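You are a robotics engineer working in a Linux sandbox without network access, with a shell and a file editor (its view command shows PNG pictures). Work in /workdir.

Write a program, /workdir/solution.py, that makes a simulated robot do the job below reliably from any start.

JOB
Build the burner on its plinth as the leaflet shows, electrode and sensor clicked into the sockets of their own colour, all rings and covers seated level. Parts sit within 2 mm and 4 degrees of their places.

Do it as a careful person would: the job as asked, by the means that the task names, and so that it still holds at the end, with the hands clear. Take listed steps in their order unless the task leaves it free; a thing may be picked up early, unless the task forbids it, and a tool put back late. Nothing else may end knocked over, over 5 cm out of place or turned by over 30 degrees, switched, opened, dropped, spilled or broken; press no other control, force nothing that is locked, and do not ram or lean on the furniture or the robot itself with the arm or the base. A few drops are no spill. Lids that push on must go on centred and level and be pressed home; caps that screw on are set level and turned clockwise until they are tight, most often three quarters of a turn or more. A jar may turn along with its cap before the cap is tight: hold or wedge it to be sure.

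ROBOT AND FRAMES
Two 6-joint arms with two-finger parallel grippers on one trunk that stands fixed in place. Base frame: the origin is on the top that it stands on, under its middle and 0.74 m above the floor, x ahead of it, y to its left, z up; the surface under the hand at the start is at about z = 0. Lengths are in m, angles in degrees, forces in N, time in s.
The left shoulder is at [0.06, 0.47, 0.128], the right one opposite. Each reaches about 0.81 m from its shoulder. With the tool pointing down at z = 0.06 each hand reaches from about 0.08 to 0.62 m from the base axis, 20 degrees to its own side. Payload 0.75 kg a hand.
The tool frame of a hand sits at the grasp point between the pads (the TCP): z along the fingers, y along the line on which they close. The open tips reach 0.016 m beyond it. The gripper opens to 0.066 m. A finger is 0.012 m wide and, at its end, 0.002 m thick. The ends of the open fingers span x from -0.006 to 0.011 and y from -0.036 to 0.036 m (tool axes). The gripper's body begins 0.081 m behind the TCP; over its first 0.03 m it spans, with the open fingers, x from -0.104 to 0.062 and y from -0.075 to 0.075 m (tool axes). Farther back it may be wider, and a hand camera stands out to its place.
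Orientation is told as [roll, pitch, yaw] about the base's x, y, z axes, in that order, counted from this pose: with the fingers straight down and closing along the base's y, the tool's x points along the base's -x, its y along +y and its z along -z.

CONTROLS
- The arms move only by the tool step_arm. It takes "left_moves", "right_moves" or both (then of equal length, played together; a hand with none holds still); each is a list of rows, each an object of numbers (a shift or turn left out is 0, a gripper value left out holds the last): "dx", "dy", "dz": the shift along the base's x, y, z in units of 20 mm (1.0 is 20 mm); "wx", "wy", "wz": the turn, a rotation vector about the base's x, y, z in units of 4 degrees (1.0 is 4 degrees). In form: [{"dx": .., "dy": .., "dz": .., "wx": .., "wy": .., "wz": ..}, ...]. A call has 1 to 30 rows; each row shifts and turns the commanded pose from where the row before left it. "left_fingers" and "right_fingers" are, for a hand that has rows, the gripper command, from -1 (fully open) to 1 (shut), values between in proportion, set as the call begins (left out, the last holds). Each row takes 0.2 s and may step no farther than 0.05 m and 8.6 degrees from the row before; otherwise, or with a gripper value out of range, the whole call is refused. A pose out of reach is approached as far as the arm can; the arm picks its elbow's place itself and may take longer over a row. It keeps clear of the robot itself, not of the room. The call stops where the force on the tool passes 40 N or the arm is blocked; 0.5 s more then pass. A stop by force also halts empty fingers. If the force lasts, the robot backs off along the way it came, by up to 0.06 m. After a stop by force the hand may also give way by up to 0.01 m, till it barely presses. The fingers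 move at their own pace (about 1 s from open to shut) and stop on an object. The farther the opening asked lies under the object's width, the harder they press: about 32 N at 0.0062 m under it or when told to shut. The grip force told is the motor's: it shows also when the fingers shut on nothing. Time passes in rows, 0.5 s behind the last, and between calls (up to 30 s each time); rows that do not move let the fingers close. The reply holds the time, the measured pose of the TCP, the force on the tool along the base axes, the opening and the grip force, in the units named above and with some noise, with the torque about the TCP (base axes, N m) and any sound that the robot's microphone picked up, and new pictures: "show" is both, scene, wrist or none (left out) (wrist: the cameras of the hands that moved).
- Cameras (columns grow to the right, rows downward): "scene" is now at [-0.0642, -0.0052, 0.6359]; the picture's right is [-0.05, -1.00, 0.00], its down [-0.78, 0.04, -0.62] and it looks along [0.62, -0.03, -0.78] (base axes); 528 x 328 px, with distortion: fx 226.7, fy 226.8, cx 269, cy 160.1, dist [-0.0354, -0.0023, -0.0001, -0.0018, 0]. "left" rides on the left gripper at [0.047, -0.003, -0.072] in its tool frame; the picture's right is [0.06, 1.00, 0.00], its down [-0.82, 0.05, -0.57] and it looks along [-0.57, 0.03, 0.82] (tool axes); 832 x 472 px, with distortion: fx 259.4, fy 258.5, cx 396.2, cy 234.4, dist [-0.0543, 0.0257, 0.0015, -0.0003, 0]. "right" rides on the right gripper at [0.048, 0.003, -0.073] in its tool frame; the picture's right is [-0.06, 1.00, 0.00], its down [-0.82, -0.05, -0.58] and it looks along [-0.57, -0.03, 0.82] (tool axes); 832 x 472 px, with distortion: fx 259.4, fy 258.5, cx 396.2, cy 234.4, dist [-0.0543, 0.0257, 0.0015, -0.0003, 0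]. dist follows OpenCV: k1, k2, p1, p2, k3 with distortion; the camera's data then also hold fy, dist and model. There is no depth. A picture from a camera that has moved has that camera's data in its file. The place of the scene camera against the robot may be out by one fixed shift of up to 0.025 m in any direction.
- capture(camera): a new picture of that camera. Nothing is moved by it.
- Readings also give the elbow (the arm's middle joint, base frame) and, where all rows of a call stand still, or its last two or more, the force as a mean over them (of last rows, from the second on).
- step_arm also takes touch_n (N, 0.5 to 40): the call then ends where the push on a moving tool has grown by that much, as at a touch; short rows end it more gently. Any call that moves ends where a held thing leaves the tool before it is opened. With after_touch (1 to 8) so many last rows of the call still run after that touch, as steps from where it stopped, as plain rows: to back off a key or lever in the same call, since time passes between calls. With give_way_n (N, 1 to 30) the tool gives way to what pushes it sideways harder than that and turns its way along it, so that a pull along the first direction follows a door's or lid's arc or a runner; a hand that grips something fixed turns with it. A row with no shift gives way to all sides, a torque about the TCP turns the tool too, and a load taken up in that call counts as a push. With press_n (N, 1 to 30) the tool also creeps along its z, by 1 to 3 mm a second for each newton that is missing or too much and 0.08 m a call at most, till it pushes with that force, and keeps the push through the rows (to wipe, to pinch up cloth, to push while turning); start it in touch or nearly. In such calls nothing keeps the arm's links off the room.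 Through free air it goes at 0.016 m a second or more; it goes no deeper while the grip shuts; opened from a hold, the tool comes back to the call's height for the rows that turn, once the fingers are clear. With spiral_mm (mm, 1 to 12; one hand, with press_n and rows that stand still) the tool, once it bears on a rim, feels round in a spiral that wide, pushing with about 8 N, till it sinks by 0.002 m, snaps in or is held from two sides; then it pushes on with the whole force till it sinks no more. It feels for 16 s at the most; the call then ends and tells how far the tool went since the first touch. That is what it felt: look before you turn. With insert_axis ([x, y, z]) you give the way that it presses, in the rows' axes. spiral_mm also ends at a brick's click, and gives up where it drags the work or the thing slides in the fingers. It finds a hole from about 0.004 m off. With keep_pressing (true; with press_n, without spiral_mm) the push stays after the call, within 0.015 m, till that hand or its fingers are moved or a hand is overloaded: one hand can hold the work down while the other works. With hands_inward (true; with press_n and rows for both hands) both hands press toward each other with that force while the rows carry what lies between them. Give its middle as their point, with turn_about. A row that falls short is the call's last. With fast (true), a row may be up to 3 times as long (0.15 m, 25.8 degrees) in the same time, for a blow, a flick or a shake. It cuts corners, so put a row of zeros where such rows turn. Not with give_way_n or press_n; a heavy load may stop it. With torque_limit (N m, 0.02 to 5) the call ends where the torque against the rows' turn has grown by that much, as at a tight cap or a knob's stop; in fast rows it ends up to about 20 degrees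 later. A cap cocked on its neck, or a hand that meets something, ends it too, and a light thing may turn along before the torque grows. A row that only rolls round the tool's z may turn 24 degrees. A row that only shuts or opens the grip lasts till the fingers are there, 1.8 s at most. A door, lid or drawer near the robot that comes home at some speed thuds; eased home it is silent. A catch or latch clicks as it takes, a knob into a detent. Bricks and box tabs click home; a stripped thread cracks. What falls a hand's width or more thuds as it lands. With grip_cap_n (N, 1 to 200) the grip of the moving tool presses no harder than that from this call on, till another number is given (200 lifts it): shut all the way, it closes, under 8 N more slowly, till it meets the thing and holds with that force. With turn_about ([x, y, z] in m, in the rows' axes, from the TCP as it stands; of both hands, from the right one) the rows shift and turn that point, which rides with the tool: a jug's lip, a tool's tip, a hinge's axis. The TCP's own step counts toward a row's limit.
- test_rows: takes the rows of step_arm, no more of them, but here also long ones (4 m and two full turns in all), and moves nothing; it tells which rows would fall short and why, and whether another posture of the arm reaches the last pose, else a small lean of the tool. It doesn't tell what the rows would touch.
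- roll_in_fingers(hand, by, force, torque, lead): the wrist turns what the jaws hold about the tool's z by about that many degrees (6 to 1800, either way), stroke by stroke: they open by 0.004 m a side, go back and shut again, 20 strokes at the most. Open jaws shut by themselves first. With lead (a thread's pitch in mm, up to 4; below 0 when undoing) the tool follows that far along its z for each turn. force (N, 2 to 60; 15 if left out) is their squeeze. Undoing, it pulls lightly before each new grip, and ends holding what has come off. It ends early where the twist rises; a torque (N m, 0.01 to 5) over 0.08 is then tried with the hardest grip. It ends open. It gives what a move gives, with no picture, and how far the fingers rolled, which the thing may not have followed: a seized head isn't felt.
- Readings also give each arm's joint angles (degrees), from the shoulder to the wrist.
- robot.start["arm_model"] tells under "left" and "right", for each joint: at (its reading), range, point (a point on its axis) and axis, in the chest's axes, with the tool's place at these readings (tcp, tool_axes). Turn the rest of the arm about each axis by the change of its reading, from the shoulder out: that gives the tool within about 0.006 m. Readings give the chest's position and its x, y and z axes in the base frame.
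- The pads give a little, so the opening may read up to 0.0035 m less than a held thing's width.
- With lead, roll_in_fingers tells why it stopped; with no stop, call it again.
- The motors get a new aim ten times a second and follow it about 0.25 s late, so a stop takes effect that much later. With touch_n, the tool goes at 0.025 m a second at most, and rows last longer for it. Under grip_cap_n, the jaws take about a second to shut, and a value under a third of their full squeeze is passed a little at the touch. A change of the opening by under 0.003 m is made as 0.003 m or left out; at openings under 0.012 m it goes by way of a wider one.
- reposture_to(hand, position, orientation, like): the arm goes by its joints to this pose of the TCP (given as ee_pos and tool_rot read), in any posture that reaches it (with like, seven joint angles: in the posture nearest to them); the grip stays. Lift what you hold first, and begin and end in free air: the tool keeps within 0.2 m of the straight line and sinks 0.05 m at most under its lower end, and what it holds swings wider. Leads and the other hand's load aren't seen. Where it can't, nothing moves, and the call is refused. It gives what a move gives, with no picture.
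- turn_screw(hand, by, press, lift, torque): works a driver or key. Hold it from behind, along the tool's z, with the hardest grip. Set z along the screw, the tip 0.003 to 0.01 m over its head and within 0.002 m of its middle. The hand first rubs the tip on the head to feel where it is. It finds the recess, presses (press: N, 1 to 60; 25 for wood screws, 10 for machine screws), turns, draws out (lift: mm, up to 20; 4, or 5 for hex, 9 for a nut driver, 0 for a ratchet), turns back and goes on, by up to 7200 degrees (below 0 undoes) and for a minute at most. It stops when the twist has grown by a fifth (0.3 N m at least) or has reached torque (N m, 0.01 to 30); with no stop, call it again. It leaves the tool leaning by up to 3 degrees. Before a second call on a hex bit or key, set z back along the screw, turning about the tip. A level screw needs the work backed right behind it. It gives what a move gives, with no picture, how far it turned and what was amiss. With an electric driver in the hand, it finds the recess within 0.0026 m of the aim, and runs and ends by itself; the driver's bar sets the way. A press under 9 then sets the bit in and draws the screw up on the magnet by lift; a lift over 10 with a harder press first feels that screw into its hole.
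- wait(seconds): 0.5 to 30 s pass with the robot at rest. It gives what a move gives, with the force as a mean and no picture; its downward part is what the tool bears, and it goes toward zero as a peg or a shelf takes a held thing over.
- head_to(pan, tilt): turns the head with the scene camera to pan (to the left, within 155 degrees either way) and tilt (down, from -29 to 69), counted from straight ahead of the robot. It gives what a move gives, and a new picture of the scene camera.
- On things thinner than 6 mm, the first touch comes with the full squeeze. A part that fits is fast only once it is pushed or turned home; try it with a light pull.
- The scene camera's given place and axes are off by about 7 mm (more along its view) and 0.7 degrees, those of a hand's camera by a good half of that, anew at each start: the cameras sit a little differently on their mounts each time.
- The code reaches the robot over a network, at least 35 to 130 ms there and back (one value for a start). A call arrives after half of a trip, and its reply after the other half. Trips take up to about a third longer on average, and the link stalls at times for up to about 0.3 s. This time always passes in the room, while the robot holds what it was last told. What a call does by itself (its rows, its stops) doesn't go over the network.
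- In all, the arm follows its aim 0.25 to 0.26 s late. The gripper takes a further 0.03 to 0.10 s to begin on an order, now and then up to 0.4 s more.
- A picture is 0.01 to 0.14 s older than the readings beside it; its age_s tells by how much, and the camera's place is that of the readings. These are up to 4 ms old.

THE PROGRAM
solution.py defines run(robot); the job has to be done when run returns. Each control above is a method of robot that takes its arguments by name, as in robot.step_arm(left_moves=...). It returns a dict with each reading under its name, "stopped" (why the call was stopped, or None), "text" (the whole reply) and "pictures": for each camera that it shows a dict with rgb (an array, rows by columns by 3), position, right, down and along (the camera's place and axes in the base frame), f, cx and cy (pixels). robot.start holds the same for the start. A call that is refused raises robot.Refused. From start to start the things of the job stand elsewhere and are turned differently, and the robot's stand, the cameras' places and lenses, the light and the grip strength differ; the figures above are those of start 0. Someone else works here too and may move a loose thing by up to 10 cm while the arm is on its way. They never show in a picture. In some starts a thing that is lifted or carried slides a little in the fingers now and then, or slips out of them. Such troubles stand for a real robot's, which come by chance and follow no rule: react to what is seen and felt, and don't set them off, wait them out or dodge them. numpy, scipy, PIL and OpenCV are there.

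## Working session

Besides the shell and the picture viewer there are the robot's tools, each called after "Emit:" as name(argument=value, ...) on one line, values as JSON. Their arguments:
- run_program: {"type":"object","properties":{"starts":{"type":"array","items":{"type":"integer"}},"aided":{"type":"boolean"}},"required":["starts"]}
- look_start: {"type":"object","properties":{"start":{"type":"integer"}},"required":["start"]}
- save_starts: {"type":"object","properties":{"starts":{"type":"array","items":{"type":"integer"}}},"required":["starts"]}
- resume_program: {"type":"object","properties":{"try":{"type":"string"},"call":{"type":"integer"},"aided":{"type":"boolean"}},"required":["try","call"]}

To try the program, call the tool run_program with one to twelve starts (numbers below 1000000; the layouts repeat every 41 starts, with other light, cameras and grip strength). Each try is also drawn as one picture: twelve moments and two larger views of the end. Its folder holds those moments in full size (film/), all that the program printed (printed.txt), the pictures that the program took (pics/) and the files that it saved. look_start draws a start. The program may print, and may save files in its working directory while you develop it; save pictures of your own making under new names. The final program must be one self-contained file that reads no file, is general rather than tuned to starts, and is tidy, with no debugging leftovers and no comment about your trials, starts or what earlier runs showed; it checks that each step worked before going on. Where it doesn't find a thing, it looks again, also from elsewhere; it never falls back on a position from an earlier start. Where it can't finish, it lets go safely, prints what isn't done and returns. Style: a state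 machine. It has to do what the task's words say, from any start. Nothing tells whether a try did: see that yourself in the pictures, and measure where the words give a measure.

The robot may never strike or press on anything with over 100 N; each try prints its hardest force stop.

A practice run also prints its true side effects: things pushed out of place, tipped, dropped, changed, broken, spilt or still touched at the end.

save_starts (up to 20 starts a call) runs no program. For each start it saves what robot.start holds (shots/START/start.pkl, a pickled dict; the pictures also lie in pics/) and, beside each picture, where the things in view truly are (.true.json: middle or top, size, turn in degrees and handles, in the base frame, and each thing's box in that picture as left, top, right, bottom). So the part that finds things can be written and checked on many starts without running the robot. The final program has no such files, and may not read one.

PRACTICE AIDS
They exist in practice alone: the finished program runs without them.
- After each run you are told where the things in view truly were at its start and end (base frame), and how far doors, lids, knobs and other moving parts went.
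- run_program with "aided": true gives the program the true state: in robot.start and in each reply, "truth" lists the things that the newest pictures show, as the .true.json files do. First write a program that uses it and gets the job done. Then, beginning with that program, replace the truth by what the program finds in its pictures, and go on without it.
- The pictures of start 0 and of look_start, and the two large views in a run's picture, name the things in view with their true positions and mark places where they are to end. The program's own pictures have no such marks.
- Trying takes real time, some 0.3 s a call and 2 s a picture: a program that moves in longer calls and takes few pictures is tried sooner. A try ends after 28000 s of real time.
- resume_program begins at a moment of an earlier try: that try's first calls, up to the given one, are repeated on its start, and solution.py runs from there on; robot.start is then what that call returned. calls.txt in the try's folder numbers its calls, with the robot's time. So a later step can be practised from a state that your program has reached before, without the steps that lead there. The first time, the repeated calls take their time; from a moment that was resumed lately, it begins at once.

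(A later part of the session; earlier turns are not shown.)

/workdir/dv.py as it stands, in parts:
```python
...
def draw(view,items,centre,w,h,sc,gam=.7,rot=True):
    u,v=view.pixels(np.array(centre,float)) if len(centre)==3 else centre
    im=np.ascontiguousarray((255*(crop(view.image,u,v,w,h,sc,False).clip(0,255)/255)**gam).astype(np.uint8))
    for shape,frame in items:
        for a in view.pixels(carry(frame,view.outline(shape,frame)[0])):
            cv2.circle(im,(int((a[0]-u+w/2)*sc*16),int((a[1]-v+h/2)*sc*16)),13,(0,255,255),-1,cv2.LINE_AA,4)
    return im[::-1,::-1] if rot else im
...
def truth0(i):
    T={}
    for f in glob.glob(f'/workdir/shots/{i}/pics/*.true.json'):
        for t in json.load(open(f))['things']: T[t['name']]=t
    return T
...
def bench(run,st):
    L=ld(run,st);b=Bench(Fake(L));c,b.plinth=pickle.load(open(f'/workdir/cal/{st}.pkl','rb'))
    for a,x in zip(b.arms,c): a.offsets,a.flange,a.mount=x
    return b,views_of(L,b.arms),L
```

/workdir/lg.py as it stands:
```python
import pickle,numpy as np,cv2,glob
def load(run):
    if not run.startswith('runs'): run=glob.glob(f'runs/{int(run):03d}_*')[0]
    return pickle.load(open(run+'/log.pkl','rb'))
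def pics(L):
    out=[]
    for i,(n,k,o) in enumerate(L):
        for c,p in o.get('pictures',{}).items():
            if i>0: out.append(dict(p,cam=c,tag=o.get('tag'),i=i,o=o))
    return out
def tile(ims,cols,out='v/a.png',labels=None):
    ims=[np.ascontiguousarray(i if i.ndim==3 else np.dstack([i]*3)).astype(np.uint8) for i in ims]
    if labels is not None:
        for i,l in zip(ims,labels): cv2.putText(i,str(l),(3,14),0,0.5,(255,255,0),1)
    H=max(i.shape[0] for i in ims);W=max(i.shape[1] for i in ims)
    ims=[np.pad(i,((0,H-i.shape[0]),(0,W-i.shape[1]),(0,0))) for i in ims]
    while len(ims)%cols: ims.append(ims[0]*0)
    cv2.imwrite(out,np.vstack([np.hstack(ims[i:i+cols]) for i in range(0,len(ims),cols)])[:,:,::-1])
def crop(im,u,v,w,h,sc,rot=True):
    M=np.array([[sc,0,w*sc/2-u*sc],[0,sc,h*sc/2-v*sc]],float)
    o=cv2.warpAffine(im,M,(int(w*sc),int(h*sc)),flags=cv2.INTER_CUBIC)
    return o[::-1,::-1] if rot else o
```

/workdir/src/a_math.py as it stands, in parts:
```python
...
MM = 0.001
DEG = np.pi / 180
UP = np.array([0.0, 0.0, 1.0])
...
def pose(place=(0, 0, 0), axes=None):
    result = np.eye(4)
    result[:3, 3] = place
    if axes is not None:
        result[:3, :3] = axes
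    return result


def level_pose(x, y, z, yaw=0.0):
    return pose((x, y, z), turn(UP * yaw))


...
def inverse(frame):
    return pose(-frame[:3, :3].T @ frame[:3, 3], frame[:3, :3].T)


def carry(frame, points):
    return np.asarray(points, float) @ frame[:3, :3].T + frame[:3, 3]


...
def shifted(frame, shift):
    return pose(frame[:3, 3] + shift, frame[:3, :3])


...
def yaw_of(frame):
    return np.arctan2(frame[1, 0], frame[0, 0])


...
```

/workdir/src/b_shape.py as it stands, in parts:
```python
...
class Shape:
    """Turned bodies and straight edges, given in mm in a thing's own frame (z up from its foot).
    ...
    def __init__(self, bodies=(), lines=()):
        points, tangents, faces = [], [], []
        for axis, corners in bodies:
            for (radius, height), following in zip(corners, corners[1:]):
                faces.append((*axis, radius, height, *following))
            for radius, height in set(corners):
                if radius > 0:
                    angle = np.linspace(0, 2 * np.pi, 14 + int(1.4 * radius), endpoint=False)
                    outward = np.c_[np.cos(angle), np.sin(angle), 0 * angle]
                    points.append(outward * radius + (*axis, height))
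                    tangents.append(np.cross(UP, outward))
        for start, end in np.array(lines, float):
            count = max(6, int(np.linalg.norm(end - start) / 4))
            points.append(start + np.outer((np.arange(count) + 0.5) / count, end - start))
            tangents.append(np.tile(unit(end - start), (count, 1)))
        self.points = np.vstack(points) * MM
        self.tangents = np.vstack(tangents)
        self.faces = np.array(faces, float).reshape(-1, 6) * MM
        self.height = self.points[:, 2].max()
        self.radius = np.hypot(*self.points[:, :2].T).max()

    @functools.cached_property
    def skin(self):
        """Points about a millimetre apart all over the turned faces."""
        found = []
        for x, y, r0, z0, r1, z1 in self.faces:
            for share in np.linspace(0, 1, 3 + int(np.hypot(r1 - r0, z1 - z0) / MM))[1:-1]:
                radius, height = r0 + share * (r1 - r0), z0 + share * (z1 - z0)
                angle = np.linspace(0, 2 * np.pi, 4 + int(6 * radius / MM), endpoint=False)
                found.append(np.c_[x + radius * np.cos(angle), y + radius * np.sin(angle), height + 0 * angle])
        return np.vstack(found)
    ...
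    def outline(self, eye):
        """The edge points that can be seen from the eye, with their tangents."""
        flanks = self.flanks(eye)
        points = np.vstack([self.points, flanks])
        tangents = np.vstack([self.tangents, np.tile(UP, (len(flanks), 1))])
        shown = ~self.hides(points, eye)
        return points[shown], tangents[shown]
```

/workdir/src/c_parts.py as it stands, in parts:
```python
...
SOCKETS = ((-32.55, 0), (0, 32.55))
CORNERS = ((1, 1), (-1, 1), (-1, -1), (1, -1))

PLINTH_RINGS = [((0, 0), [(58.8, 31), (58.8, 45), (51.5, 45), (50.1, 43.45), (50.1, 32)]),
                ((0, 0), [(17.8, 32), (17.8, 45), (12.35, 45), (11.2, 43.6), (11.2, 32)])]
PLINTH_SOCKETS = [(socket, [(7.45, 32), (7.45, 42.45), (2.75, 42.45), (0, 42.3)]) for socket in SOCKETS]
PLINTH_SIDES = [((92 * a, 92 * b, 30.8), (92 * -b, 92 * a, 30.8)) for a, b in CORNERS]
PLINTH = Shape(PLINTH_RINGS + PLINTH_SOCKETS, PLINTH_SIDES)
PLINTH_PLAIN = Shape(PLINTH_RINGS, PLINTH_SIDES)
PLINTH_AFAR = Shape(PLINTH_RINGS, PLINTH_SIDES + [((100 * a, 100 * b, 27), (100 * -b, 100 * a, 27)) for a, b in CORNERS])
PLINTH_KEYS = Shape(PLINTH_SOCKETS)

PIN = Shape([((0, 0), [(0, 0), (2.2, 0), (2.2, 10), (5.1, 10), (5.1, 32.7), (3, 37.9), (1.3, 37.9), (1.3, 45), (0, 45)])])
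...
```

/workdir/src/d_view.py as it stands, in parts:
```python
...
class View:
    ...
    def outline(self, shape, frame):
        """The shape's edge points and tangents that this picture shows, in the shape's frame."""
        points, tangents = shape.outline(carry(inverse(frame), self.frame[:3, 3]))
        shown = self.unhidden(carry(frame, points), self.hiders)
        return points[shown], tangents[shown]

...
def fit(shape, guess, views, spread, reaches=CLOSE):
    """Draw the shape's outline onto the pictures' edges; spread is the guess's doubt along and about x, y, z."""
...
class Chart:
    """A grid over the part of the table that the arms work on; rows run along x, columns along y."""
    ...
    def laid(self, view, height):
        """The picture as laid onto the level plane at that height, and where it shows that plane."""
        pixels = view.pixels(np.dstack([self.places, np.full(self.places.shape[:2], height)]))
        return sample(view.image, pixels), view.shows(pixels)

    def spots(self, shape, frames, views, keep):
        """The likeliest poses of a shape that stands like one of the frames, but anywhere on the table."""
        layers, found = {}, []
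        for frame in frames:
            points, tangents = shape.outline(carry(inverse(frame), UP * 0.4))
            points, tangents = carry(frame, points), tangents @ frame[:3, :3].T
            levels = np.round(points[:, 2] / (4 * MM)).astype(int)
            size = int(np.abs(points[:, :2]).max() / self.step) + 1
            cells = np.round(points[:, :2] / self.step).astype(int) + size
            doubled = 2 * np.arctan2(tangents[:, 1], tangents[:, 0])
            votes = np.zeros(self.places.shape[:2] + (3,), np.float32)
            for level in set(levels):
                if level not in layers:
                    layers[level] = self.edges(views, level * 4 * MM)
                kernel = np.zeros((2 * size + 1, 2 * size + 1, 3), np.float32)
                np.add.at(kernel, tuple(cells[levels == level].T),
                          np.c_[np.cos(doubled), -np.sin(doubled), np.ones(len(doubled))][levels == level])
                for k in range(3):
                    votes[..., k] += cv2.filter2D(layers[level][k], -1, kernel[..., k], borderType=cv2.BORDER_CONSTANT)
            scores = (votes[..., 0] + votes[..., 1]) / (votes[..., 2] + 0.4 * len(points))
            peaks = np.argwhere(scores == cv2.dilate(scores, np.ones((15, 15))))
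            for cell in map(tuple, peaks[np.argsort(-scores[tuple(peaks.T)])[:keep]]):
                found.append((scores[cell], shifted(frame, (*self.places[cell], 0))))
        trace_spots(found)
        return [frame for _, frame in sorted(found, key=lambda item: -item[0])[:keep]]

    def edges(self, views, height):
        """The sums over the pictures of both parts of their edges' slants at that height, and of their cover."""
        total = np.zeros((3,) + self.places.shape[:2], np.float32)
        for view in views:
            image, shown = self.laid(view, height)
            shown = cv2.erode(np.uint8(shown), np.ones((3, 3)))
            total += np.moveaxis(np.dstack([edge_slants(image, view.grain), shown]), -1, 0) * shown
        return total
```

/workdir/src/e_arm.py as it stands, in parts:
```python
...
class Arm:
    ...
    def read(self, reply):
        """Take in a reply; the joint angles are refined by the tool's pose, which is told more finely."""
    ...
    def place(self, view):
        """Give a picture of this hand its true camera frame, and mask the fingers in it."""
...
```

View /workdir/v/a.png

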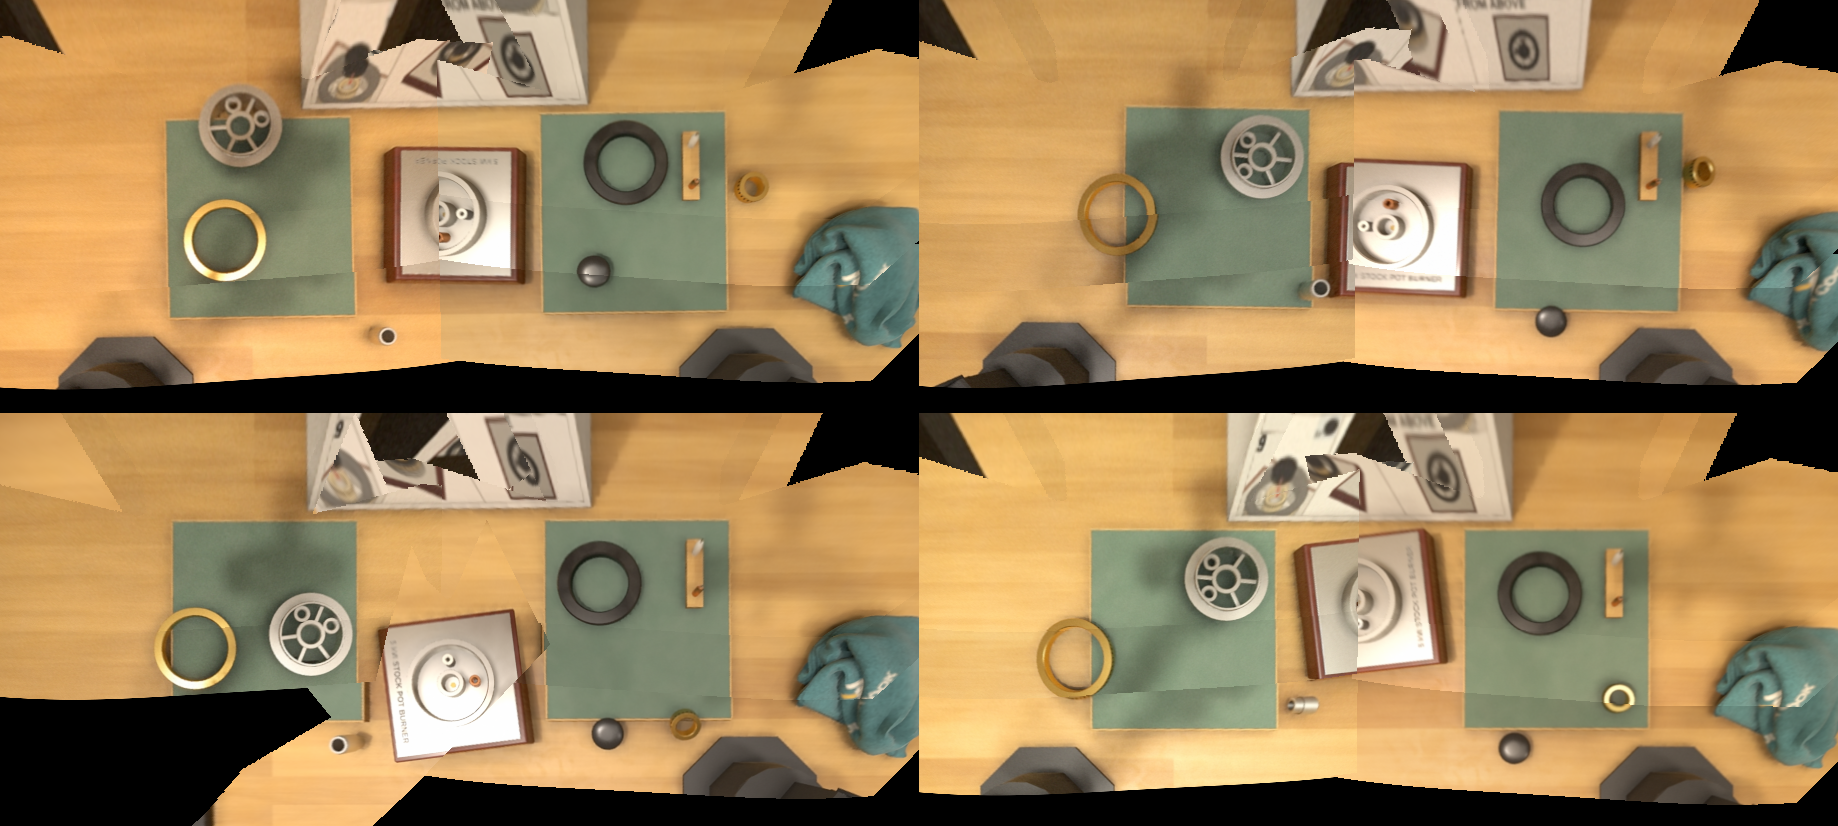

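```bash
cd /workdir && python3 - <<'E'
import re
p='src/b_shape.py';s=open(p).read()
s=s.replace("""        points, tangents, faces = [], [], []
        for axis, corners in bodies:""","""        self.bodies, self.lines = list(bodies), list(lines)
        points, tangents, faces = [], [], []
        for axis, corners in bodies:""")
s=s.replace("""    @functools.cached_property
    def skin(self):""","""    def joined(self, other, place):
        \"\"\"This shape with another one standing on it at that place (mm).\"\"\"
        bodies = [(np.add(axis, place[:2]), [(radius, height + place[2]) for radius, height in corners])
                  for axis, corners in other.bodies]
        return Shape(self.bodies + bodies, self.lines + [np.add(line, place) for line in other.lines])

    @functools.cached_property
    def skin(self):""")
s=s.replace("""        return points[shown], tangents[shown]
""","""        return points[shown], tangents[shown]


def rectangle(half_x, half_y, height):
    corners = [(half_x * a, half_y * b, height) for a, b in ((1, 1), (-1, 1), (-1, -1), (1, -1))]
    return list(zip(corners, corners[1:] + corners[:1]))
""").rstrip()+'\n'
open(p,'w').write(s)
p='src/c_parts.py';s=open(p).read()
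s=s.replace("CORNERS = ((1, 1), (-1, 1), (-1, -1), (1, -1))\n","")
s=s.replace("""PLINTH_SIDES = [((92 * a, 92 * b, 30.8), (92 * -b, 92 * a, 30.8)) for a, b in CORNERS]
PLINTH = Shape(PLINTH_RINGS + PLINTH_SOCKETS, PLINTH_SIDES)
PLINTH_PLAIN = Shape(PLINTH_RINGS, PLINTH_SIDES)
PLINTH_AFAR = Shape(PLINTH_RINGS, PLINTH_SIDES + [((100 * a, 100 * b, 27), (100 * -b, 100 * a, 27)) for a, b in CORNERS])
PLINTH_KEYS = Shape(PLINTH_SOCKETS)
""","""PLINTH = Shape(PLINTH_RINGS + PLINTH_SOCKETS, rectangle(92, 92, 30.8))
PLINTH_PLAIN = Shape(PLINTH_RINGS, rectangle(92, 92, 30.8))
PLINTH_AFAR = Shape(PLINTH_RINGS, rectangle(92, 92, 30.8) + rectangle(100, 100, 27))
PLINTH_KEYS = Shape(PLINTH_SOCKETS)
PLINTH_BLOCK = Shape(lines=rectangle(101, 101, 32))
BOARD = Shape(lines=rectangle(153, 143, 12))
HOLDER = Shape(lines=rectangle(50, 12.5, 23))
HOLDER_PLACES = ((30, 0, 13), (-30, 0, 13))
""")
open(p,'w').write(s)
E
cat > t8.py <<'E'
from dv import *
ims=[]
for st in map(int,sys.argv[1:]):
    b,V,L=bench(14,st);S=[v for v in V if abs(v.frame[1,3])>.22];T=truth0(st);t=time.time()
    for sh,ch,yaws,k in((BOARD,Chart(.003),range(-6,7,2),8),(HOLDER,Chart(.0015),range(-8,9,4),8)):
        F=ch.spots(sh,[level_pose(0,0,0,y*DEG) for y in yaws],S,k)
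        R=[fit(sh,f,S,[.005,.005,.001,.2*DEG,.2*DEG,3*DEG]) for f in F]
        print(st,round(time.time()-t,1),[(np.round(r.frame[:3,3]/MM).tolist(),round(yaw_of(r.frame)/DEG),round(float(r.match),2)) for r in R])
    r=max(R,key=lambda r:r.match);v=[v for v in S if v.arm.side=='right'][1]
    ims.append(draw(v,[(HOLDER,r.frame)]+[(PIN,r.frame@pose(np.array(p)*MM)) for p in HOLDER_PLACES],carry(r.frame,UP*.02),110,130,4))
    print({n:T[n]['centre'] for n in T if 'board' in n or 'sensor' in n})
tile(ims,4)
E
python3 t8.py 0 6 17 20
```

```text
0 0.4 [([343.0, -293.0, -4.0], 1, 0.64), ([342.0, -294.0, -3.0], 1, 0.6), ([341.0, -15.0, -0.0], 1, 0.44), ([341.0, -10.0, -1.0], 1, 0.45), ([343.0, -293.0, -4.0], 1, 0.66), ([342.0, -294.0, -2.0], 1, 0.6), ([345.0, -14.0, -0.0], 3, 0.24), ([336.0, 268.0, -3.0], 1, 0.35)]
0 0.9 [([409.0, -378.0, -0.0], 1, 0.7), ([409.0, -378.0, -0.0], 1, 0.7), ([409.0, -378.0, -0.0], 1, 0.71), ([380.0, -145.0, 1.0], 1, 0.45), ([381.0, -144.0, -1.0], 1, 0.47), ([381.0, -133.0, 0.0], -1, 0.45), ([632.0, -211.0, -0.0], 0, 0.46), ([381.0, -133.0, 0.0], -1, 0.45)]
{'flame sensor': [0.375, -0.385, 0.036], 'burner ring board': [0.34, 0.26, 0.006], 'burner parts board': [0.34, -0.3, 0.012]}
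6 0.3 [([345.0, -349.0, -5.0], -1, 0.62), ([345.0, -349.0, -5.0], -1, 0.63), ([350.0, 205.0, -2.0], -1, 0.41), ([350.0, 206.0, -1.0], -1, 0.37), ([350.0, 205.0, -2.0], -1, 0.41), ([345.0, -349.0, -4.0], -1, 0.6), ([345.0, -349.0, -5.0], -1, 0.63), ([356.0, -74.0, 0.0], 3, 0.15)]
6 0.8 [([408.0, -435.0, 0.0], -1, 0.58), ([408.0, -435.0, 0.0], -1, 0.59), ([408.0, -435.0, 0.0], -1, 0.59), ([346.0, -198.0, -0.0], -1, 0.31), ([358.0, -198.0, 0.0], -1, 0.33), ([358.0, -198.0, 0.0], -1, 0.33), ([361.0, -167.0, -1.0], -3, 0.39), ([361.0, -167.0, -1.0], -3, 0.39)]
{'flame sensor': [0.373, -0.428, 0.036], 'burner ring board': [0.34, 0.21, 0.006], 'burner parts board': [0.338, -0.344, 0.012]}
17 0.4 [([351.0, -300.0, -3.0], 0, 0.57), ([350.0, 261.0, -4.0], 0, 0.56), ([351.0, -300.0, -3.0], 0, 0.57), ([350.0, 261.0, -4.0], 0, 0.56), ([352.0, -298.0, -5.0], 0, 0.58), ([350.0, 261.0, -4.0], 0, 0.55), ([351.0, -300.0, -3.0], 0, 0.57), ([350.0, 261.0, -4.0], 0, 0.55)]
17 0.8 [([417.0, -384.0, -0.0], 0, 0.5), ([417.0, -384.0, -0.0], 0, 0.51), ([417.0, -384.0, -0.0], 0, 0.5), ([610.0, -217.0, -0.0], 0, 0.38), ([248.0, -153.0, 2.0], 1, 0.4), ([618.0, -217.0, -0.0], 1, 0.4), ([248.0, -153.0, 2.0], 2, 0.4), ([257.0, 84.0, 3.0], 7, 0.53)]
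{'flame sensor': [0.375, -0.385, 0.036], 'burner parts board': [0.34, -0.3, 0.012], 'burner ring board': [0.34, 0.26, 0.006]}
20 0.4 [([339.0, -299.0, -5.0], 0, 0.48), ([337.0, -299.0, -5.0], 0, 0.6), ([337.0, -299.0, -6.0], 0, 0.66), ([338.0, 261.0, -3.0], 0, 0.41), ([339.0, -24.0, -1.0], 0, 0.37), ([341.0, -17.0, -1.0], 1, 0.25), ([336.0, 261.0, -2.0], 0, 0.43), ([336.0, 261.0, -2.0], 0, 0.42)]
20 0.8 [([402.0, -384.0, 0.0], 0, 0.72), ([402.0, -384.0, 0.0], 0, 0.72), ([402.0, -384.0, 0.0], 0, 0.72), ([375.0, -151.0, -0.0], 0, 0.42), ([375.0, -151.0, -0.0], 0, 0.42), ([411.0, -152.0, 2.0], 0, 0.42), ([398.0, -152.0, 2.0], 0, 0.41), ([411.0, -152.0, 2.0], 0, 0.42)]
{'flame sensor': [0.375, -0.385, 0.036], 'burner ring board': [0.34, 0.26, 0.006], 'burner parts board': [0.34, -0.3, 0.012]}
```

View /workdir/v/a.png

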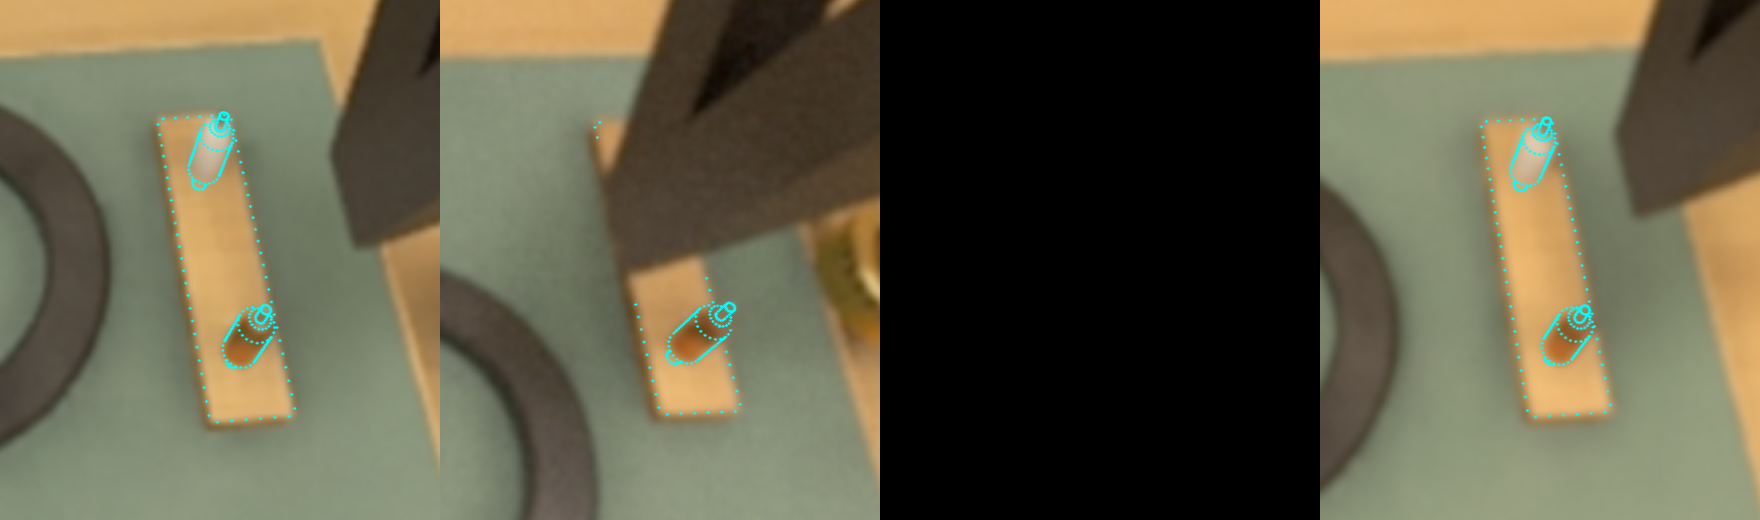

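```bash
cd /workdir && python3 - <<'E'
p='src/d_view.py';s=open(p).read()
a=s.index('    def spots(');b=s.index('    def edges(')
s=s[:a]+'''    def spots(self, shape, frames, views, keep):
        """The likeliest poses of a shape that stands like one of the frames, but anywhere on the table."""
        layers = functools.cache(lambda level: self.edges(views, level * 4 * MM))
        scores = np.array([self.votes(shape, frame, layers) for frame in frames])
        best = scores.max(0)
        peaks = np.argwhere(best == cv2.dilate(best, np.ones((15, 15))))
        peaks = peaks[np.argsort(-best[tuple(peaks.T)])[:keep]]
        return [shifted(frames[scores[:, row, column].argmax()], (*self.places[row, column], 0)) for row, column in peaks]

    def votes(self, shape, frame, layers):
        """For each cell, how well the outline of the shape, shifted there, runs along edges."""
        points, tangents = shape.outline(carry(inverse(frame), UP * 0.4))
        points, tangents = carry(frame, points), tangents @ frame[:3, :3].T
        levels = np.round(points[:, 2] / (4 * MM)).astype(int)
        size = int(np.abs(points[:, :2]).max() / self.step) + 1
        cells = np.round(points[:, :2] / self.step).astype(int) + size
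        doubled = 2 * np.arctan2(tangents[:, 1], tangents[:, 0])
        weights = np.c_[np.cos(doubled), -np.sin(doubled), np.ones(len(doubled))]
        votes = np.zeros((3,) + self.places.shape[:2], np.float32)
        for level in set(levels):
            kernel = np.zeros((2 * size + 1, 2 * size + 1, 3), np.float32)
            np.add.at(kernel, tuple(cells[levels == level].T), weights[levels == level])
            for k in range(3):
                votes[k] += cv2.filter2D(layers(level)[k], -1, kernel[..., k], borderType=cv2.BORDER_CONSTANT)
        return (votes[0] + votes[1]) / (votes[2] + 0.4 * len(points))

'''+s[b:]
open(p,'w').write(s)
E
cat > t8.py <<'E'
from dv import *
ims=[];ch=Chart(.0015)
FULL=HOLDER.joined(PIN,HOLDER_PLACES[0]).joined(PIN,HOLDER_PLACES[1])
for st in map(int,sys.argv[1:]):
    b,V,L=bench(14,st);S=[v for v in V if abs(v.frame[1,3])>.22];T=truth0(st);t=time.time()
    F=ch.spots(HOLDER,[level_pose(0,0,0,y*DEG) for y in range(-90,90,6)],S,8)
    R=[fit(FULL,f,S,[.005,.005,.001,.2*DEG,.2*DEG,3*DEG]) for f in F]
    print(st,round(time.time()-t,1),[(np.round(r.frame[:2,3]/MM).tolist(),round(yaw_of(r.frame)/DEG),round(float(r.match),2)) for r in R])
    tot=0;n=0
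    for v in S:
        im,sh=ch.laid(v,.012);g=(im[...,1]-im[...,0])/(im[...,1]+im[...,0]+1);tot=tot+g*sh;n=n+sh
    g=tot/np.maximum(n,1);ims.append((128+g*600).clip(0,255)[::-2,::-2])
    print('   ',[round(float(np.median(g[ch.cells(np.array(T[k]['centre'])+np.random.uniform(-.1,.1,(300,3)))])),3) for k in T if 'board' in k or 'plinth' in k])
tile(ims,3)
E
python3 t8.py 0 6 14 16 17 18 20 23 34
```

```text
0 1.6 [([409.0, -378.0], 1, 0.5), ([377.0, -145.0], 1, 0.19), ([381.0, -133.0], 0, 0.23), ([638.0, -205.0], 6, 0.17), ([295.0, -121.0], 0, 0.18), ([404.0, -357.0], 1, 0.17), ([617.0, -211.0], 1, 0.22), ([280.0, 391.0], 1, 0.14)]
    [-0.074, 0.02, 0.058]
6 1.5 [([408.0, -435.0], -1, 0.4), ([346.0, -198.0], 0, 0.13), ([357.0, -197.0], -3, 0.14), ([361.0, -168.0], -5, 0.23), ([323.0, -197.0], 1, 0.14), ([501.0, -283.0], -90, 0.17), ([286.0, 63.0], -2, 0.16), ([262.0, -193.0], -7, 0.15)]
    [-0.063, 0.058, 0.045]
14 1.5 [([284.0, -13.0], 0, 0.16), ([301.0, -13.0], -1, 0.16), ([406.0, -488.0], 0, 0.49), ([350.0, -223.0], 0, 0.29), ([349.0, -251.0], 0, 0.12), ([291.0, -250.0], -1, 0.08), ([317.0, -251.0], 0, 0.11), ([336.0, -251.0], 0, 0.12)]
    [-0.053, 0.049, 0.065]
16 1.5 [([389.0, -390.0], -2, 0.44), ([281.0, -127.0], 0, 0.18), ([252.0, -152.0], -2, 0.2), ([351.0, -127.0], 0, 0.18), ([251.0, -128.0], 0, 0.18), ([281.0, -153.0], -2, 0.18), ([286.0, 88.0], -1, 0.16), ([304.0, 88.0], 0, 0.18)]
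    [-0.054, 0.06, 0.054]
17 1.5 [([417.0, -384.0], 0, 0.42), ([614.0, -217.0], 1, 0.22), ([249.0, -153.0], 1, 0.17), ([257.0, 84.0], 7, 0.22), ([272.0, -550.0], -36, 0.17), ([285.0, 87.0], 6, 0.21), ([335.0, -52.0], -83, 0.11), ([626.0, 186.0], 1, 0.2)]
    [-0.051, 0.056, 0.051]
18 1.5 [([403.0, -387.0], 0, 0.49), ([283.0, -129.0], -1, 0.19), ([285.0, 89.0], -1, 0.21), ([347.0, -129.0], -1, 0.2), ([251.0, -129.0], -1, 0.19), ([262.0, -129.0], -1, 0.19), ([237.0, -153.0], -1, 0.18), ([263.0, 89.0], -1, 0.21)]
    [-0.062, 0.064, 0.051]
20 1.5 [([402.0, -384.0], 0, 0.45), ([374.0, -151.0], 0, 0.2), ([411.0, -151.0], 0, 0.17), ([388.0, 115.0], 0, 0.17), ([411.0, 115.0], 0, 0.16), ([479.0, 37.0], -86, 0.18), ([388.0, -117.0], 3, 0.18), ([426.0, -152.0], 0, 0.18)]
    [-0.061, 0.065, 0.04]
23 1.5 [([342.0, -224.0], -2, 0.22), ([403.0, -488.0], 0, 0.43), ([314.0, -11.0], -5, 0.18), ([348.0, -11.0], -1, 0.18), ([350.0, -249.0], -1, 0.12), ([292.0, -220.0], -1, 0.26), ([243.0, -219.0], -1, 0.28), ([196.0, -76.0], -90, 0.24)]
    [-0.021, 0.081, 0.088]
34 1.5 [([411.0, -383.0], 1, 0.51), ([286.0, -126.0], 1, 0.19), ([252.0, -127.0], 0, 0.2), ([348.0, -126.0], 0, 0.19), ([260.0, 93.0], 1, 0.2), ([357.0, -150.0], 1, 0.22), ([253.0, -151.0], 1, 0.21), ([239.0, -152.0], 1, 0.21)]
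    [-0.06, 0.06, 0.046]
```

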